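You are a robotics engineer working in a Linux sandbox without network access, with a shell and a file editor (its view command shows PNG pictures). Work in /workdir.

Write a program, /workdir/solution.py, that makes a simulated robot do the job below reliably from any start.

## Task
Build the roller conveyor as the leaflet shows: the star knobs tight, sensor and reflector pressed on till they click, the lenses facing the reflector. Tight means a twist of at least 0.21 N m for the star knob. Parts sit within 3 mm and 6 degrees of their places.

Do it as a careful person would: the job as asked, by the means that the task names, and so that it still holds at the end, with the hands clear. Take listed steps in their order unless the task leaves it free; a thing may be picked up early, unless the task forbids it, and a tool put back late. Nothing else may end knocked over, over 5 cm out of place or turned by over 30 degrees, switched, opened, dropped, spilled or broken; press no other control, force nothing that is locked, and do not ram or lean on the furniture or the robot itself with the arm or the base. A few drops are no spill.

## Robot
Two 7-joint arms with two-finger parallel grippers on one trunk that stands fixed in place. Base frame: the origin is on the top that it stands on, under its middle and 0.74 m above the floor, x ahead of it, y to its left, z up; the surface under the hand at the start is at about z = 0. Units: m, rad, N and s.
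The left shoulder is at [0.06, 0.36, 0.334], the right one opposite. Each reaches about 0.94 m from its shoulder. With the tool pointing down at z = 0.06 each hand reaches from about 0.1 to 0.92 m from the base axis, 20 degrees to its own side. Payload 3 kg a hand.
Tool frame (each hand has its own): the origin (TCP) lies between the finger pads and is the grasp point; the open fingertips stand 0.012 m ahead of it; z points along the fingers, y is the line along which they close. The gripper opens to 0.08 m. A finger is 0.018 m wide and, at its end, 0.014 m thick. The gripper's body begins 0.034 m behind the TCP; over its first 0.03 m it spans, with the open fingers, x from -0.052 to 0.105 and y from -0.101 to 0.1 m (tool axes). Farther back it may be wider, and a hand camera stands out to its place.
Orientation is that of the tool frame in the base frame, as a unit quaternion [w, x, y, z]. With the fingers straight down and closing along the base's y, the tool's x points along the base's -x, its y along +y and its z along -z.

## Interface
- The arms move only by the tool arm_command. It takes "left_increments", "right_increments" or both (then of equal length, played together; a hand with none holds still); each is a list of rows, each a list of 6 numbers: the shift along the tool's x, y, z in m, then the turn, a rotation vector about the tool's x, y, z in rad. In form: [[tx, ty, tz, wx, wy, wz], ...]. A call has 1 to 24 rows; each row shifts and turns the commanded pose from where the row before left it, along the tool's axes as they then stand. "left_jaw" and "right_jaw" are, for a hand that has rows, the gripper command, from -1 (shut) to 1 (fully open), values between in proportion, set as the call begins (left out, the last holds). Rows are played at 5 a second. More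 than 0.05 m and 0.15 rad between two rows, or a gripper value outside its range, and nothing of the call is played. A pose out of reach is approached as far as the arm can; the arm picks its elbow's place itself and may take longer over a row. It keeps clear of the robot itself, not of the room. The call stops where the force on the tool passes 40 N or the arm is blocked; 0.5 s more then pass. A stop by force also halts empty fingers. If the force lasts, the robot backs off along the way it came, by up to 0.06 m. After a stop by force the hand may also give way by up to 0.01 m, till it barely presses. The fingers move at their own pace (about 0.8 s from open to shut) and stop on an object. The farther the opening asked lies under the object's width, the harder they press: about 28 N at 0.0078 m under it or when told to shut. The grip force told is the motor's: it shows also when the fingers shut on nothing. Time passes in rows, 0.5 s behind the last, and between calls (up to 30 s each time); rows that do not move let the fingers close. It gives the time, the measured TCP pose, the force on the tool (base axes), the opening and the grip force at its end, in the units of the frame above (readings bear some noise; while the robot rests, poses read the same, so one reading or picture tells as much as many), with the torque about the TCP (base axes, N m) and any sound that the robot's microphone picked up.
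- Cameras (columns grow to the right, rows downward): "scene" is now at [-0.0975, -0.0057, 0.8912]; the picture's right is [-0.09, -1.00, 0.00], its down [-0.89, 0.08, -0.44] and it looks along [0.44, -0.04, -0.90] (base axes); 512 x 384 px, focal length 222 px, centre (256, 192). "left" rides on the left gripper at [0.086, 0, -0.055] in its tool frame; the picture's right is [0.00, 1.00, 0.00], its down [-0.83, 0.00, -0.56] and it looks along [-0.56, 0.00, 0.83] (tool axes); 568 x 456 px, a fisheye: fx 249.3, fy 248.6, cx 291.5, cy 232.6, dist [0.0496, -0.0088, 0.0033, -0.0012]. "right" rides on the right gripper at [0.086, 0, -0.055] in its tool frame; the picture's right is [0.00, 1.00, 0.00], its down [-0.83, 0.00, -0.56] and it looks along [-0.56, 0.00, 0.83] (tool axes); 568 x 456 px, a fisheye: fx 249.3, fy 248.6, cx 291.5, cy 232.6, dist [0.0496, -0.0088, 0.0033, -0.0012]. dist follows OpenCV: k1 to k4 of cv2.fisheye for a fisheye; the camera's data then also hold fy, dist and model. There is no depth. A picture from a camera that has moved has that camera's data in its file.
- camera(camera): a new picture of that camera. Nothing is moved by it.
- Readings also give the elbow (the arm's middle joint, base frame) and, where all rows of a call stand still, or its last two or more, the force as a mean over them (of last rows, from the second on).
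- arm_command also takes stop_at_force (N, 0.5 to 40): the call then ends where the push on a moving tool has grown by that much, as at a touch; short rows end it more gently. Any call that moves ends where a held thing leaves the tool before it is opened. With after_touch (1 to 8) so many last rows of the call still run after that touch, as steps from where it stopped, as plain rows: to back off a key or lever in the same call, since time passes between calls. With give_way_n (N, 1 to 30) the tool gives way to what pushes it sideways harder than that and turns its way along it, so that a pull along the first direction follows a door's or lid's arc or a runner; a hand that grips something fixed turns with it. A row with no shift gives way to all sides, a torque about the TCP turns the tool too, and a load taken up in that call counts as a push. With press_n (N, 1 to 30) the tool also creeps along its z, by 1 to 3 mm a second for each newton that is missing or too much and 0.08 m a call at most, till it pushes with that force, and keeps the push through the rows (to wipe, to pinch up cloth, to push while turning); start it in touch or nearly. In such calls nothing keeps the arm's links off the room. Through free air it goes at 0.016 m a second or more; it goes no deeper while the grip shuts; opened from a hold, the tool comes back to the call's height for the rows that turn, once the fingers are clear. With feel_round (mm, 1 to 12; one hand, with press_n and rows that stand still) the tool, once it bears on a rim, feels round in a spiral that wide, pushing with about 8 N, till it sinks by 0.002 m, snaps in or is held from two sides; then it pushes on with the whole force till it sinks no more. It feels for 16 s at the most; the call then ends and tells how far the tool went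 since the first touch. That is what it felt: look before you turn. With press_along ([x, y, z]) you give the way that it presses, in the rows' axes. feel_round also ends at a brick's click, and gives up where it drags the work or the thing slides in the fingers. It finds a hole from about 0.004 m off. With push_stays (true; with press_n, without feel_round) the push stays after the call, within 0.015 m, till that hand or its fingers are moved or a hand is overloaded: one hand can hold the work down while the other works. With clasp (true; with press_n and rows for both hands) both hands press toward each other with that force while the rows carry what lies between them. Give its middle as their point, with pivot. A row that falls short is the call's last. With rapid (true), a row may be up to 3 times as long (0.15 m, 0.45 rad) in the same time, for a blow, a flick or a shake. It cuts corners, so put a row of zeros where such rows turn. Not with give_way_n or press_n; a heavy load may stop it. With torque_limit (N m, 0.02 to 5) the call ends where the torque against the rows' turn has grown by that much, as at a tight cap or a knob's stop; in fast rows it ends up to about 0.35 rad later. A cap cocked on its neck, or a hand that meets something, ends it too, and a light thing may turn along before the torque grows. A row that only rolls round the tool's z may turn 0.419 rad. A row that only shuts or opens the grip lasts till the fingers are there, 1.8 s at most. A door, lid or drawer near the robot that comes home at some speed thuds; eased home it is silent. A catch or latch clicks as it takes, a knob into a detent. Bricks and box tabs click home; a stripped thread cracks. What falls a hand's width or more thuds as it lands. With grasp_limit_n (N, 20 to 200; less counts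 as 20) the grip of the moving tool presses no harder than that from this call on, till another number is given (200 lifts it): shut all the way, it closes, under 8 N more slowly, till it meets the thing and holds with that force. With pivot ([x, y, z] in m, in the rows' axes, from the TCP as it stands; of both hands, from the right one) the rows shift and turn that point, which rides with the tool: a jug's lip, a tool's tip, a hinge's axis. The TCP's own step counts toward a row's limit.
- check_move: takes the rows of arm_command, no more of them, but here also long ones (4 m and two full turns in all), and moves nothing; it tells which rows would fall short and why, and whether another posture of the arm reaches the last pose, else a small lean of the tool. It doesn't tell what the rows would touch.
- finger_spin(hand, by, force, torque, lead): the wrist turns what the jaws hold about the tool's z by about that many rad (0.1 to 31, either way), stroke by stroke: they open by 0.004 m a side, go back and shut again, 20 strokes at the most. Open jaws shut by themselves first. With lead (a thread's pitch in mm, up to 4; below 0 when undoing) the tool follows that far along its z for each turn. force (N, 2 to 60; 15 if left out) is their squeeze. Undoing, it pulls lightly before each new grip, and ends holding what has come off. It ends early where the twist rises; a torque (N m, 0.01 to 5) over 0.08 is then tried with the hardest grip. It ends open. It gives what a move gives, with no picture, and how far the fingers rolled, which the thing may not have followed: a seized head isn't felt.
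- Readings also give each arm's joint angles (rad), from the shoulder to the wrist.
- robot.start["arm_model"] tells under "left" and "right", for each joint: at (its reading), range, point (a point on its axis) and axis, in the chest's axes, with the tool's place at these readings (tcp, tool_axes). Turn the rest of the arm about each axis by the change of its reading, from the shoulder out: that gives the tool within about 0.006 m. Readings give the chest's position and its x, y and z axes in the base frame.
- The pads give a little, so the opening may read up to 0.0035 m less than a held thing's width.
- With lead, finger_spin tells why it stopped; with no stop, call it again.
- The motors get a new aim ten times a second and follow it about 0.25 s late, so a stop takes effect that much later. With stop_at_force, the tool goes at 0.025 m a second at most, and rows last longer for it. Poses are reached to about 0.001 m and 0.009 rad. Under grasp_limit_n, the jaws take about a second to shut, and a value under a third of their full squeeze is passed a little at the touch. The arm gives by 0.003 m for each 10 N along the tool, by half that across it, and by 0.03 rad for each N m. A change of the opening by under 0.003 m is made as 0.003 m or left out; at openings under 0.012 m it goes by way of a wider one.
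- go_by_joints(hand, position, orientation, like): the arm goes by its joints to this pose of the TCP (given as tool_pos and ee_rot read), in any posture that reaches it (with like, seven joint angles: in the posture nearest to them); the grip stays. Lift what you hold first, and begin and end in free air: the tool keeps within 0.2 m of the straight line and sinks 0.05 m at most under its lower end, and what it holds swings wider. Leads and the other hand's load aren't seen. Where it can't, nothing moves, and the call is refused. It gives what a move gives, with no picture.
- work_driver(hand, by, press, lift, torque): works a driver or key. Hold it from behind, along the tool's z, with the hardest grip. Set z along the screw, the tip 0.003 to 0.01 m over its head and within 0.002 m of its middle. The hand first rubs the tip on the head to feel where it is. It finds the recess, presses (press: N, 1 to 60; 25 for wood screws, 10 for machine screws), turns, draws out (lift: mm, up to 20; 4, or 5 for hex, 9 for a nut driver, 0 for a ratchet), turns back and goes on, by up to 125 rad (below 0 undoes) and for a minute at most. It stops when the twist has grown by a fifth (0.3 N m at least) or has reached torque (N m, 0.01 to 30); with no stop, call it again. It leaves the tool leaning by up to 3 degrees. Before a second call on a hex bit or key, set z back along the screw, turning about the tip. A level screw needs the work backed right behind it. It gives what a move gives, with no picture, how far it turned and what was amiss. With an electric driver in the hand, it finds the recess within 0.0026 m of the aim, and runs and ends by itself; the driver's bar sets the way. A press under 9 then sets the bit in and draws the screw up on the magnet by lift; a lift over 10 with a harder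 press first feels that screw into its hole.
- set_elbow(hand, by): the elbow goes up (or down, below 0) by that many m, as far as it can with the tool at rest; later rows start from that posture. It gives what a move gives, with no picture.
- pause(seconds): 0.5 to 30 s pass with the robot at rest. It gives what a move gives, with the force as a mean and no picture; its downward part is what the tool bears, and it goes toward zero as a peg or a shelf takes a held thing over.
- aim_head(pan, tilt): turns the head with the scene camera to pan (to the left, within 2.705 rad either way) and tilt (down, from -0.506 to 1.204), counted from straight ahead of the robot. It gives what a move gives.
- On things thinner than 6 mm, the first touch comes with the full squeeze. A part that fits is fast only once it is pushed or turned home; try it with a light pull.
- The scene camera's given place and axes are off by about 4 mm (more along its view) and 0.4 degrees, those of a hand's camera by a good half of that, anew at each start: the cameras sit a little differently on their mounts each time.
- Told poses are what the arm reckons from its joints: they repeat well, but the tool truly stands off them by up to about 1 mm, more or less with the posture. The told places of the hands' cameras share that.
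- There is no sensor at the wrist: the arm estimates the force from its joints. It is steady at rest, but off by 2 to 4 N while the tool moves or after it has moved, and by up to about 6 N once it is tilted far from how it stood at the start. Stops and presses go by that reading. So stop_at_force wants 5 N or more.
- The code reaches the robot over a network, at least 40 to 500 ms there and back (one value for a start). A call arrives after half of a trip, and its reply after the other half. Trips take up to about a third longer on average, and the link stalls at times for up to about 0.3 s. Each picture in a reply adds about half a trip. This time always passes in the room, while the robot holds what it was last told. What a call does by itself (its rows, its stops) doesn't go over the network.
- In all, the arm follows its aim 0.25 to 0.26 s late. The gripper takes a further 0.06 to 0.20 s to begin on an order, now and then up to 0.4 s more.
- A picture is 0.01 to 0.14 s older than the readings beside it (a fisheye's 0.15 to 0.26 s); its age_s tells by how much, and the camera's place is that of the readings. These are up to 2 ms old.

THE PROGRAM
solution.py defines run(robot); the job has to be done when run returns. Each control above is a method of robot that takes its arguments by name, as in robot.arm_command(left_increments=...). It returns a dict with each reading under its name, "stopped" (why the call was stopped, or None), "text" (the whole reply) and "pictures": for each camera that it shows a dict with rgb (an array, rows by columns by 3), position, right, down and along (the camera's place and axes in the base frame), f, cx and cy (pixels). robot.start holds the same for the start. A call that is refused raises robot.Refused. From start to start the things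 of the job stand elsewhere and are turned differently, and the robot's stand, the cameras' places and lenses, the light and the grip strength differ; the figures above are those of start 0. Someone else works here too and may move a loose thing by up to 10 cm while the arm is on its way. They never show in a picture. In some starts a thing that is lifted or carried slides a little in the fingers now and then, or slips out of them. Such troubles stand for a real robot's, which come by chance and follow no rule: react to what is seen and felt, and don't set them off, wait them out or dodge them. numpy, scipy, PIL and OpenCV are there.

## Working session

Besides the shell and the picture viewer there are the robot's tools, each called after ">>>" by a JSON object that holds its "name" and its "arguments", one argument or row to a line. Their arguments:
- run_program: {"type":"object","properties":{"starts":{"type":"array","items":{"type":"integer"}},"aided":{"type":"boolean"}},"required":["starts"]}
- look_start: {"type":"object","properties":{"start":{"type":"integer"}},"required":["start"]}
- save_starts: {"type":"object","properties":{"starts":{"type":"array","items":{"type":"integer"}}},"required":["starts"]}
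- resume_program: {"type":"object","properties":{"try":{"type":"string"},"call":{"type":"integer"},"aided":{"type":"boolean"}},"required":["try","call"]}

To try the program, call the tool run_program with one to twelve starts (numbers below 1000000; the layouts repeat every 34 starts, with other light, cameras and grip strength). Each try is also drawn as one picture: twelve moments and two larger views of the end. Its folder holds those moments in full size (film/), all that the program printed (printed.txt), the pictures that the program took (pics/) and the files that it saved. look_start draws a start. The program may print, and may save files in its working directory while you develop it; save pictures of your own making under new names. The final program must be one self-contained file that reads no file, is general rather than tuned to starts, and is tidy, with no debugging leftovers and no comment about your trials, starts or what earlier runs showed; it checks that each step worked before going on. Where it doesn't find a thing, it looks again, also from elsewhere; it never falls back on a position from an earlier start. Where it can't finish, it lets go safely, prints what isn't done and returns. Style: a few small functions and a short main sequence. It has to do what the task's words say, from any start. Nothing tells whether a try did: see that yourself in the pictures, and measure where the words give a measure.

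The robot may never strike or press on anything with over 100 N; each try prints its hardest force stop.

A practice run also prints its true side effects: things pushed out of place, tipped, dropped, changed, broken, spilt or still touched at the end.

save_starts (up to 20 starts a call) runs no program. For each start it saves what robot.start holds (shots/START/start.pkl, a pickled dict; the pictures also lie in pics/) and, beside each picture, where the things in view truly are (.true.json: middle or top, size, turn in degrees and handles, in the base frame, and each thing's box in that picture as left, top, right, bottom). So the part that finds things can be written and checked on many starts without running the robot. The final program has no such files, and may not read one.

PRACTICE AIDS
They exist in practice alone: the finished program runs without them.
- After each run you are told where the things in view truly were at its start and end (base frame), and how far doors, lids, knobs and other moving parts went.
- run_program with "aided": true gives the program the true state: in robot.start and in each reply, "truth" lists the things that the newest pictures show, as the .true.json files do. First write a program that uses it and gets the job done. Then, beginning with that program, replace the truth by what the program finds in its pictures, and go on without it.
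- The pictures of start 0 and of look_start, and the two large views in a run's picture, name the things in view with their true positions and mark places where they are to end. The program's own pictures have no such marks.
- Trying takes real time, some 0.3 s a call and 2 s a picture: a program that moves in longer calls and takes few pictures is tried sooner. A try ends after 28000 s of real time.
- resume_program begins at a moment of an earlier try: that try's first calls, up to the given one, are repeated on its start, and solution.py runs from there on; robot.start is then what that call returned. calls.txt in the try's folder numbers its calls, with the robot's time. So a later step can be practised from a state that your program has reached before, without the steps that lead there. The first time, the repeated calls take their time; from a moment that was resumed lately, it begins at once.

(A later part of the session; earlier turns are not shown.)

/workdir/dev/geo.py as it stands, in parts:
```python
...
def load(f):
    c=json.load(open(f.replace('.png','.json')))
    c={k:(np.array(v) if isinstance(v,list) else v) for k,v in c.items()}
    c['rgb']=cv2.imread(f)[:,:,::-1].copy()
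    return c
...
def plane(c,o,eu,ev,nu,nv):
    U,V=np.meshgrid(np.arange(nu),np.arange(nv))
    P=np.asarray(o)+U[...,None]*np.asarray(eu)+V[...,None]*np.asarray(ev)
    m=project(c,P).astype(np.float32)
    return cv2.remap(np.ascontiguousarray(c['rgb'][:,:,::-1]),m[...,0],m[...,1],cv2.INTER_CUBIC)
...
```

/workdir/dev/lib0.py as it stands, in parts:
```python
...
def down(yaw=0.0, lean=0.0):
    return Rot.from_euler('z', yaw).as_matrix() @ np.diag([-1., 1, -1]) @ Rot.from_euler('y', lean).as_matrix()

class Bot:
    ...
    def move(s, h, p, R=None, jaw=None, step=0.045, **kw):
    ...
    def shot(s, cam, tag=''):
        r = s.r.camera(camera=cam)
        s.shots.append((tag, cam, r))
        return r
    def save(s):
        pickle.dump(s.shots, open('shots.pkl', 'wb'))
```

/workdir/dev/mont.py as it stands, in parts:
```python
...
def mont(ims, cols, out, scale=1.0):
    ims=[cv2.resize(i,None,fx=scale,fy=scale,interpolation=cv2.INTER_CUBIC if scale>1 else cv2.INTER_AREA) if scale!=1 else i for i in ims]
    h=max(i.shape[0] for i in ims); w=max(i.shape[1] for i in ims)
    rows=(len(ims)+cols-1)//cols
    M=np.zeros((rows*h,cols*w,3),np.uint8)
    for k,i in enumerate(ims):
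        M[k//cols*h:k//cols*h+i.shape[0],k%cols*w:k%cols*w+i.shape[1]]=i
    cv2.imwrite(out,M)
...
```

View /workdir/v/a.png

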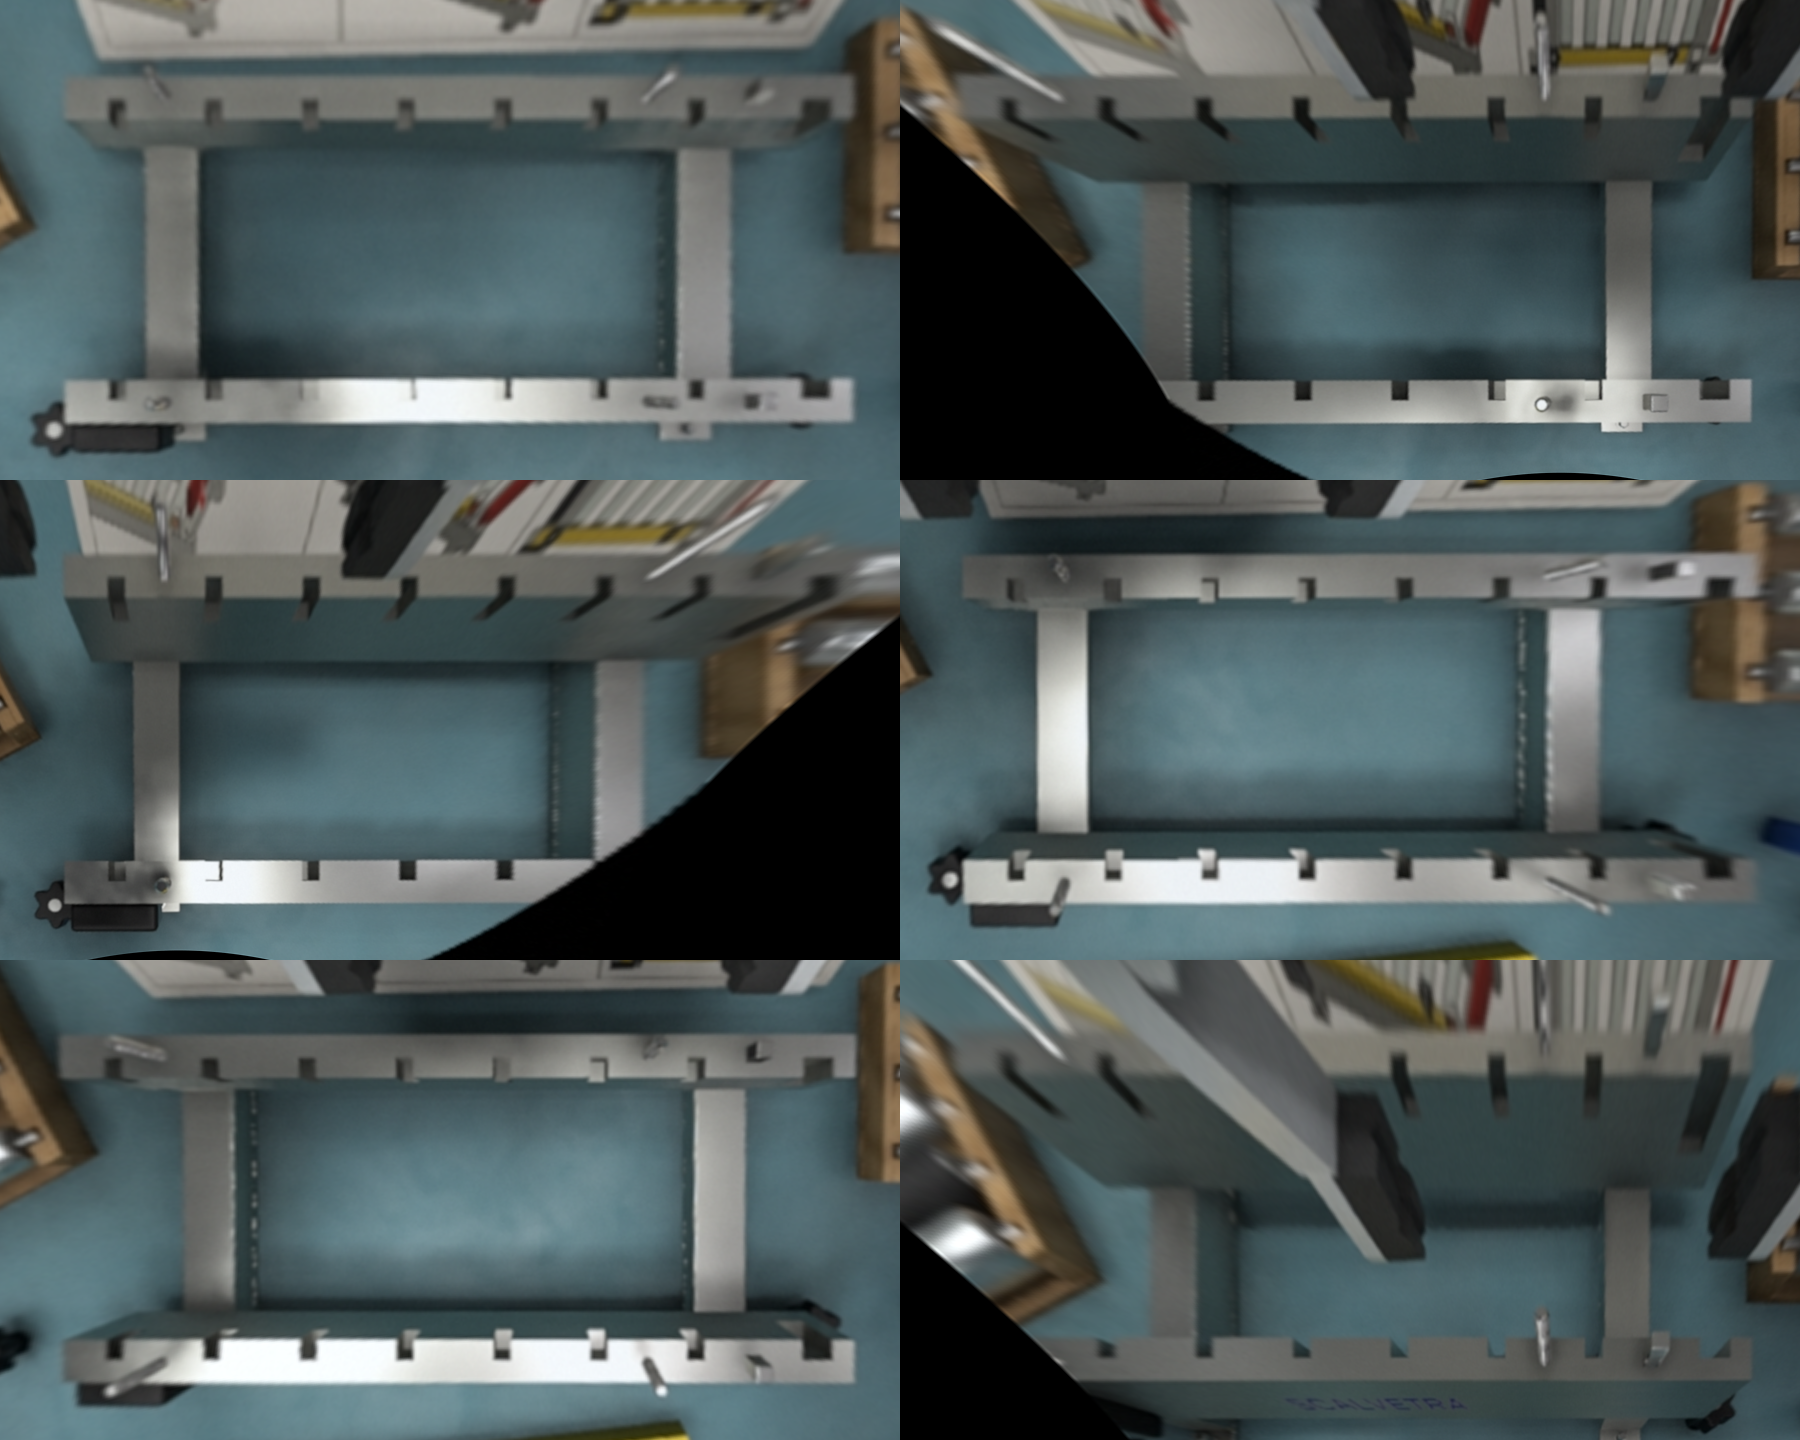

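```bash
cd /workdir; cat dev/lib0.py > solution.py; cat >> solution.py <<'E'

def run(robot):
    b = Bot(robot)
    b.move('right', [0.45, -0.35, 0.35], down())
    # leaflet close-ups
    for p, lean in [([0.47, 0.05, 0.20], 0.5), ([0.47, -0.05, 0.20], 0.5), ([0.47, -0.15, 0.20], 0.5), ([0.52, -0.15, 0.14], 0.0), ([0.52, -0.05, 0.14], 0.0), ([0.52, 0.05, 0.14], 0.0)]:
        b.move('left', p, down(0, -lean)); b.shot('left', 'leaf')
    b.move('left', [0.42, 0.1, 0.25], down())
    # guides
    for p in [[0.27, 0.08, 0.16], [0.27, -0.1, 0.16]]:
        b.move('left', p, down(0, 0.2)); b.shot('left', 'guide')
    b.move('left', [0.3, 0.2, 0.2], down())
    # knob
    b.move('left', [0.314, 0.25, 0.10], down(-1.57)); b.shot('left', 'knob')
    b.move('left', [0.314, 0.28, 0.05], down(-1.57, -0.3)); b.shot('left', 'knob')
    b.move('left', [0.314, 0.28, 0.15], down(-1.57));
    # rack
    b.move('left', [0.452, 0.284, 0.12], down(-1.08)); b.shot('left', 'rack')
    b.move('left', [0.452, 0.284, 0.06], down(-1.08)); b.shot('left', 'rack')
    b.move('left', [0.452, 0.284, 0.2], down(-1.08))
    b.move('left', [0.35, 0.25, 0.3], down(0))
    # sensor, end stop
    b.move('right', [0.332, -0.354, 0.2], down(-0.38))
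    b.move('right', [0.332, -0.354, 0.07], down(-0.38)); b.shot('right', 'sensor')
    b.move('right', [0.332, -0.354, 0.2], down(-0.38))
    b.move('right', [0.33, -0.29, 0.2], down(1.57))
    b.move('right', [0.33, -0.29, 0.1], down(1.57)); b.shot('right', 'knob2')
    b.move('right', [0.24, -0.29, 0.12], down(1.57)); b.shot('right', 'stop')
    b.move('right', [0.33, -0.29, 0.2], down(1.57))
    b.move('right', [0.36, -0.22, 0.35], down(1.57, -0.9))
    # left hand seen from the right one
    for yaw in (0, -1.57, 1.57):
        b.move('left', [0.36, 0.02, 0.36], down(yaw), jaw=0.0); b.shot('right', 'hand')
    b.save()
E
```

```text
(no output)
```

>>> {"name": "run_program", "arguments": {
  "starts": [0]
}}

```text
start 0: the program ran to its end; ended at 62 s after 47 calls; force stops 0; side effects: none; picture: runs/004_start0/film.png
truly, at the start (base frame, m): drive roller middle [0.452, 0.284, 0.02], turned -62.0 degrees; steel roller middle [0.412, 0.262, 0.02], turned -62.0 degrees; steel roller middle [0.493, 0.306, 0.02], turned -62.0 degrees; steel roller middle [0.533, 0.328, 0.02], turned -62.0 degrees; steel roller middle [0.435, -0.38, 0.02], turned -90.0 degrees; steel roller middle [0.481, -0.38, 0.02], turned -90.0 degrees; steel roller middle [0.527, -0.38, 0.02], turned -90.0 degrees; side guide middle [0.165, 0.005, 0.008], turned -86.0 degrees; side guide middle [0.237, -0.037, 0.008], turned -83.0 degrees; end stop middle [0.207, -0.309, 0.023], turned 12.0 degrees; star knob middle [0.314, 0.236, 0.012], turned -71.0 degrees; star knob middle [0.33, -0.26, 0.011], turned -60.0 degrees; star knob middle [0.315, 0.162, 0.012], turned -60.0 degrees; star knob middle [0.282, -0.39, 0.012], turned -113.0 degrees; light sensor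 middle [0.332, -0.354, 0.018], turned -112.0 degrees; reflector middle [0.176, 0.26, 0.018], turned -100.0 degrees
truly, at the end (base frame, m): drive roller middle [0.452, 0.284, 0.02], turned -62.0 degrees; steel roller middle [0.412, 0.262, 0.02], turned -62.0 degrees; steel roller middle [0.493, 0.306, 0.02], turned -62.0 degrees; steel roller middle [0.533, 0.328, 0.02], turned -62.0 degrees; steel roller middle [0.435, -0.38, 0.02], turned -90.0 degrees; steel roller middle [0.481, -0.38, 0.02], turned -90.0 degrees; steel roller middle [0.527, -0.38, 0.02], turned -90.0 degrees; side guide middle [0.165, 0.005, 0.008], turned -86.0 degrees; side guide middle [0.237, -0.037, 0.008], turned -83.0 degrees; end stop middle [0.207, -0.309, 0.023], turned 12.0 degrees; star knob middle [0.314, 0.236, 0.012], turned -71.0 degrees; star knob middle [0.315, 0.162, 0.012], turned -60.0 degrees; star knob middle [0.282, -0.39, 0.012], turned -113.0 degrees; light sensor middle [0.332, -0.354, 0.018], turned -112.0 degrees; reflector middle [0.176, 0.26, 0.018], turned -100.0 degrees; leaflet middle [0.632, -0.064, 0.133], turned -89.0 degrees
0.  -0.4] [ 0.08 -0.24 -0.05] F [0.2, -0.1, -0.1] None t 27.8 [] [-0.635, -1.215, 1.354, 3.026, 1.314, 1.237, -2.086]
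left move [0.452 0.284 0.12 ] err [ 0.3 -0.2  0.2] [ 0.26 -0.02  0.03] F [-1.9, 0.8, -0.7] None t 29.6 [] [-1.286, -1.014, 1.642, 2.611, 1.319, 1.061, -1.751]
left move [0.452 0.284 0.06 ] err [-0.3 -0.3  0.3] [-0.31 -0.08 -0.22] F [-2.9, 0.3, -2.3] None t 30.9 [] [-1.41, -1.04, 1.848, 2.576, 1.491, 0.986, -1.829]
left move [0.452 0.284 0.2  ] err [ 1.  -0.4 -0.6] [ 0.06  0.1  -0.13] F [-0.5, 0.8, -1.2] None t 32.8 [] [-1.166, -1.025, 1.377, 2.602, 1.115, 1.201, -1.674]
left move [0.35 0.25 0.3 ] err [-0.4 -1.3  1. ] [ 0.   -0.11  0.57] F [-0.3, 0.3, -2.9] None t 35.1 [] [-0.75, -1.304, 0.944, 2.737, 0.897, 1.55, -0.417]
right move [ 0.332 -0.354  0.2  ] err [ 0.  -0.3 -0.2] [-0.25 -0.07  0.46] F [0.4, -0.4, 0.6] None t 38.7 [] [0.658, -0.895, -0.831, 3.033, -0.778, 0.97, 0.935]
right move [ 0.332 -0.354  0.07 ] err [-0.4 -0.6 95.6] [ 0.34 -0.06 -0.13] F [-1.5, -1.4, 1.4] None t 39.6 [] [0.82, -0.916, -1.11, 3.033, -1.038, 0.963, 1.082]
right move [ 0.332 -0.354  0.2  ] err [-0.4  0.1  0.5] [-0.25 -0.07  0.34] F [-0.2, -1.1, -1.2] None t 40.9 [] [0.794, -1.028, -0.984, 3.012, -0.932, 1.105, 1.049]
right move [ 0.33 -0.29  0.2 ] err [ 0.2 -0.1  0.3] [-0.08  0.08  0.13] F [-1.1, -1.5, -0.3] None t 44.4 [] [1.197, -1.218, -1.145, 2.962, -1.093, 1.299, -0.545]
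right move [ 0.33 -0.29  0.1 ] err [ 0.2  0.4 29.5] [-0.08  0.08 -0.12] F [-1.7, -1.5, 1.7] None t 46.3 [] [1.061, -0.579, -1.117, 3.03, -0.976, 0.639, -0.679]
right move [ 0.24 -0.29  0.12] err [90.2  0.3  9.5] [-0.08  0.08 -0.12] F [-1.8, -1.3, 1.7] None t 47.5 [] [1.061, -0.579, -1.119, 3.028, -0.977, 0.639, -0.679]
right move [ 0.33 -0.29  0.2 ] err [-0.3 -0.6 -0.4] [ 0.08 -0.24 -0.12] F [-1.5, -0.6, -1.0] None t 48.8 [] [0.955, -0.906, -0.901, 3.009, -0.829, 0.99, -0.738]
right move [ 0.36 -0.22  0.35] err [0.8 0.2 0.8] [-0.25  0.44  0.26] F [-0.4, -1.0, -2.6] None t 50.9 [] [1.114, -1.41, -1.112, 2.894, -0.396, 0.885, -0.949]
left move [0.36 0.02 0.36] err [-0.4 -0.2 -0.2] [0.23 0.11 0.11] F [-1.5, 1.7, -0.9] None t 52.8 [] [-0.689, -1.127, 1.119, 2.239, 0.946, 1.616, 0.098]
left move [0.36 0.02 0.36] err [-0.6  0.1  0.6] [-0.24 -0.08 -0.21] F [-1.9, 1.1, -0.3] None t 56.2 [] [-0.492, -0.824, 1.091, 2.278, 0.726, 1.384, -1.311]
left move [0.36 0.02 0.36] err [-0.9  0.6 -0.1] [ 0.08 -0.24 -0.28] F [1.0, -1.0, -0.4] None t 62.0 [] [1.604, -0.407, -0.684, 2.323, -0.283, 1.154, -3.637]
```

```bash
cd /workdir; cut -c1-200 runs/004_start0/printed.txt | head -16;  python3 - <<'E'
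import sys; sys.path.insert(0,'dev')
from geo import *; from mont import mont
S=pickle.load(open('runs/004_start0/shots.pkl','rb'))
ims=[r['pictures'][c]['rgb'][::-1,::-1,::-1] for t,c,r in S]
mont(ims[:6],3,'v/a.png',1.15)
mont(ims[6:],4,'v/b.png',0.87)
E
```

```text
right move [ 0.45 -0.35  0.35] err [0.9 0.4 0. ] [0. 0. 0.] F [-1.4, -1.8, -0.1] None t 2.8 [] [0.11, -0.499, -0.075, 2.522, -0.04, 1.117, 0.063]
left move [0.47 0.05 0.2 ] err [ 0.  -0.1  0.8] [ 0.08 -0.31  0.14] F [-2.3, 0.2, -1.4] None t 4.7 [] [-0.044, 0.037, 0.672, 2.498, -1.031, 0.365, 1.559]
left move [ 0.47 -0.05  0.2 ] err [-1.   0.5 -1.1] [0.08 0.41 0.14] F [0.1, 0.6, -2.6] None t 6.3 [] [0.113, 0.26, 0.714, 2.246, -1.065, 0.593, 1.663]
left move [ 0.47 -0.15  0.2 ] err [-0.6  0.1  0.3] [ 0.2   0.05 -0.3 ] F [-1.8, -0.2, -1.0] None t 7.8 [] [0.286, 0.499, 0.731, 1.946, -1.112, 0.813, 1.707]
left move [ 0.52 -0.15  0.14] err [ 1.2 -0.2  0. ] [-0.46  0.   -0.23] F [-1.6, 0.2, -2.2] None t 9.7 [] [0.168, 0.859, 0.834, 1.609, -0.723, 1.002, 1.229]
left move [ 0.52 -0.05  0.14] err [-1.2  0.   0.8] [ 0.   -0.46  0.34] F [1.2, 1.3, -0.6] None t 11.2 [] [-0.093, 0.681, 0.892, 1.934, -0.702, 0.866, 1.178]
left move [0.52 0.05 0.14] err [ 0.7 -0.1  0. ] [0.   0.11 0.23] F [-1.3, 0.6, -1.2] None t 12.8 [] [-0.36, 0.543, 0.96, 2.164, -0.66, 0.761, 1.042]
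left move [0.42 0.1  0.25] err [ 0.4 -0.1  0.7] [ 0.11 -0.11 -0.23] F [-2.0, 1.2, 0.0] None t 14.8 [] [-1.393, 0.429, 2.03, 2.494, -0.496, 0.909, 0.991]
left move [0.27 0.08 0.16] err [-0.6  0.8  0.6] [ 0.22  0.02 -0.14] F [-0.1, -0.9, -1.8] None t 16.2 [] [-1.237, 0.419, 2.009, 2.782, -0.353, 0.723, 1.117]
left move [ 0.27 -0.1   0.16] err [ 0.2 -1.   0.3] [ 0.34  0.36 -0.03] F [-2.3, 1.1, -0.7] None t 18.3 [] [0.038, 0.386, 1.056, 2.297, -0.223, 0.766, 1.248]
left move [0.3 0.2 0.2] err [-0.8  0.8 -2.9] [-0.8  -0.11  0.34] F [-1.7, 1.9, -2.2] None t 20.9 [] [-0.012, -0.766, 0.764, 3.005, 0.698, 0.866, 0.103]
left move [0.314 0.25  0.1  ] err [0.9 0.1 0.6] [ 0.32  0.16 -0.37] F [-1.1, -0.9, -1.2] None t 23.9 [] [-0.48, -0.361, 1.197, 3.032, 0.944, 0.415, -1.785]
left move [0.314 0.28  0.05 ] err [0.1 0.4 0. ] [-0.14  0.13  0.26] F [-0.8, 0.8, -0.1] None t 25.7 [] [-0.646, 0.159, 1.025, 2.939, 1.506, 0.145, -2.695]
left move [0.314 0.28  0.15 ] err [-1.2  0.  -0.4] [ 0.08 -0.24 -0.05] F [0.2, -0.1, -0.1] None t 27.8 [] [-0.635, -1.215, 1.354, 3.026, 1.314, 1.237, -2.086]
left move [0.452 0.284 0.12 ] err [ 0.3 -0.2  0.2] [ 0.26 -0.02  0.03] F [-1.9, 0.8, -0.7] None t 29.6 [] [-1.286, -1.014, 1.642, 2.611, 1.319, 1.061, -1.751]
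left move [0.452 0.284 0.06 ] err [-0.3 -0.3  0.3] [-0.31 -0.08 -0.22] F [-2.9, 0.3, -2.3] None t 30.9 [] [-1.41, -1.04, 1.848, 2.576, 1.491, 0.986, -1.829]
```

View /workdir/v/a.png

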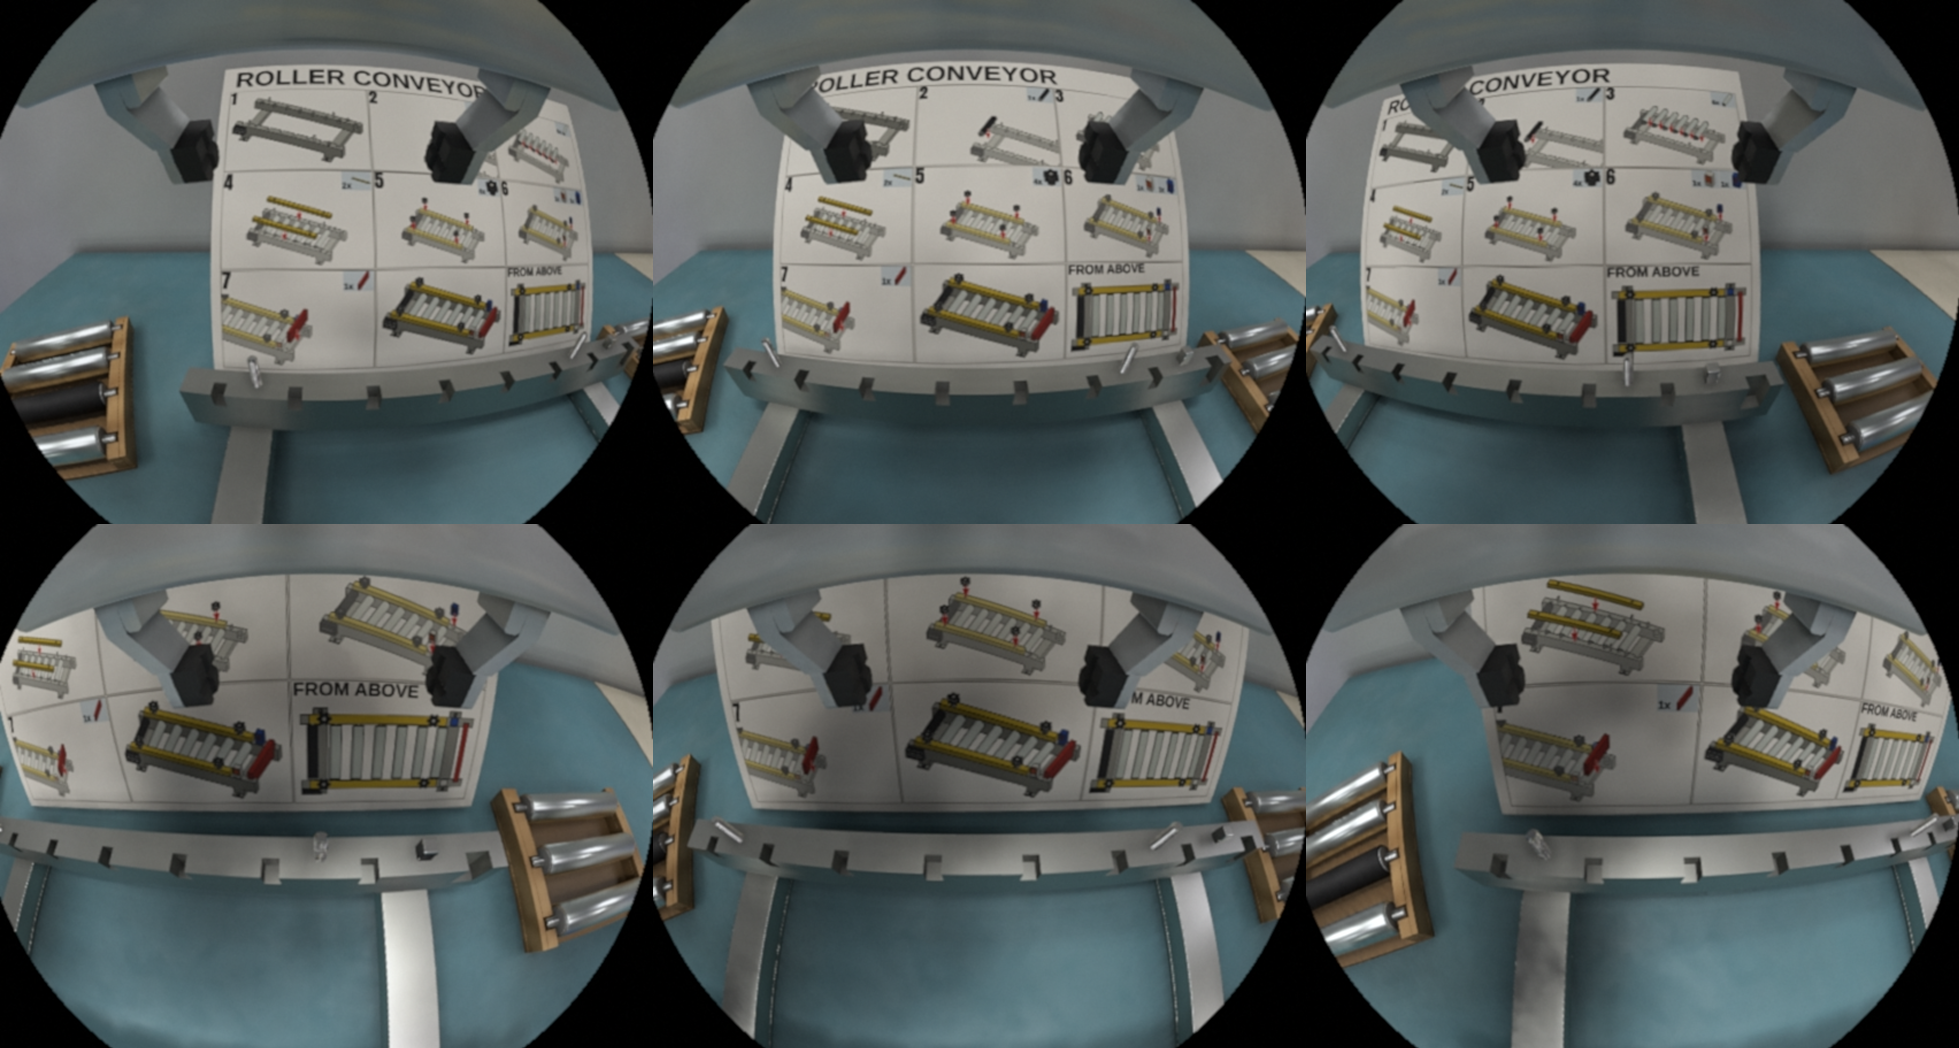

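View /workdir/v/b.png

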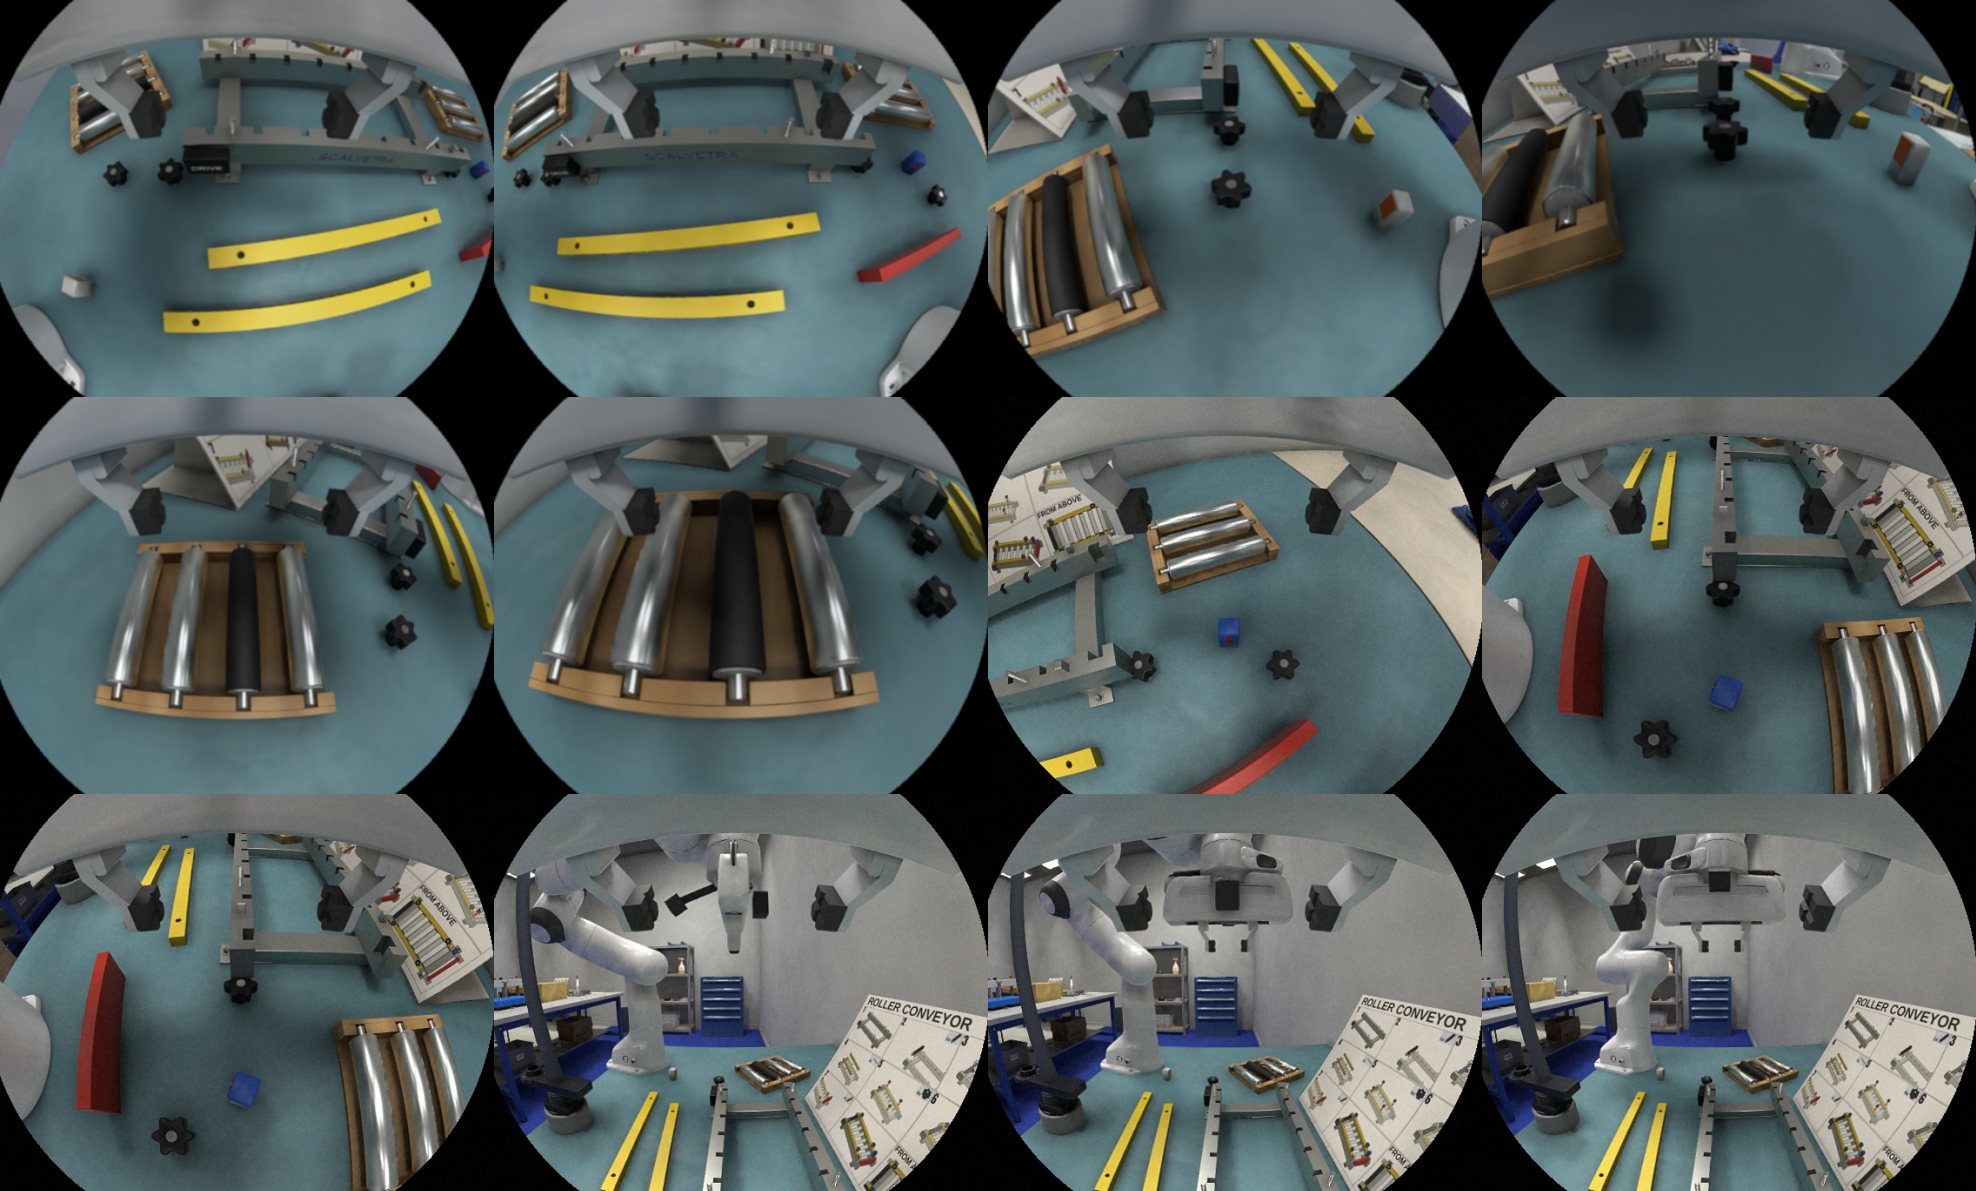

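```bash
cd /workdir; python3 - <<'E'
import sys; sys.path.insert(0,'dev')
from geo import *; from mont import mont
from scipy.spatial.transform import Rotation as Rot
S=pickle.load(open('runs/004_start0/shots.pkl','rb'))
C=[r['pictures'][c] for t,c,r in S]
print([ (i,s[0]) for i,s in enumerate(S)])
ims=[]
def grid(im,step=20):
    im=im.copy()
    for x in range(0,im.shape[1],step): im[::4,x]=(0,255,255) if x%(5*step)==0 else (0,0,255)
    for y in range(0,im.shape[0],step): im[y,::4]=(0,255,255) if y%(5*step)==0 else (0,0,255)
    return im
# hand seen sideways: plane y=0.02 ; 0.5 mm per px ; tcp at (300,400)
for i in (15,16):
    ims.append(grid(plane(C[i],[0.36-0.15,0.02,0.36+0.25],[0.0005,0,0],[0,0,-0.0005],600,560)))
for i in (3,):
    ims.append(cv2.resize(C[i]['rgb'][::-1,::-1,::-1][130:270,80:440],None,fx=3.3,fy=3.3,interpolation=cv2.INTER_CUBIC))
a=np.hstack(ims[:2]); b=ims[2]
mont([a,b],1,'v/a.png',1.4)
for s in range(34):
    T=set()
    for c in ('scene','left','right'):
        for t in json.load(open(f'shots/{s}/pics/000_{c}.true.json'))['things']:
            T.add((t['name'],tuple(t['size']),tuple(t['foot_top_z'])))
    if s==0: T0=T; print(T)
    elif T-T0: print(s,T-T0)
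E
```

```text
[(0, 'leaf'), (1, 'leaf'), (2, 'leaf'), (3, 'leaf'), (4, 'leaf'), (5, 'leaf'), (6, 'guide'), (7, 'guide'), (8, 'knob'), (9, 'knob'), (10, 'rack'), (11, 'rack'), (12, 'sensor'), (13, 'knob2'), (14, 'stop'), (15, 'hand'), (16, 'hand'), (17, 'hand')]
{('side guide', (0.304, 0.02, 0.016), (0.0, 0.016)), ('star knob', (0.032, 0.028, 0.023), (0.0, 0.023)), ('light sensor', (0.02, 0.018, 0.036), (0.0, 0.036)), ('steel roller', (0.148, 0.025, 0.025), (0.007, 0.032)), ('end stop', (0.014, 0.148, 0.046), (0.0, 0.046)), ('star knob', (0.032, 0.028, 0.023), (-0.001, 0.024)), ('reflector', (0.02, 0.018, 0.036), (0.0, 0.036)), ('drive roller', (0.148, 0.025, 0.025), (0.007, 0.032))}
26 {('roller holder', (0.162, 0.174, 0.022), (0.0, 0.022))}
27 {('leaflet', (0.42, 0.193, 0.265), (0.0, 0.265))}
```

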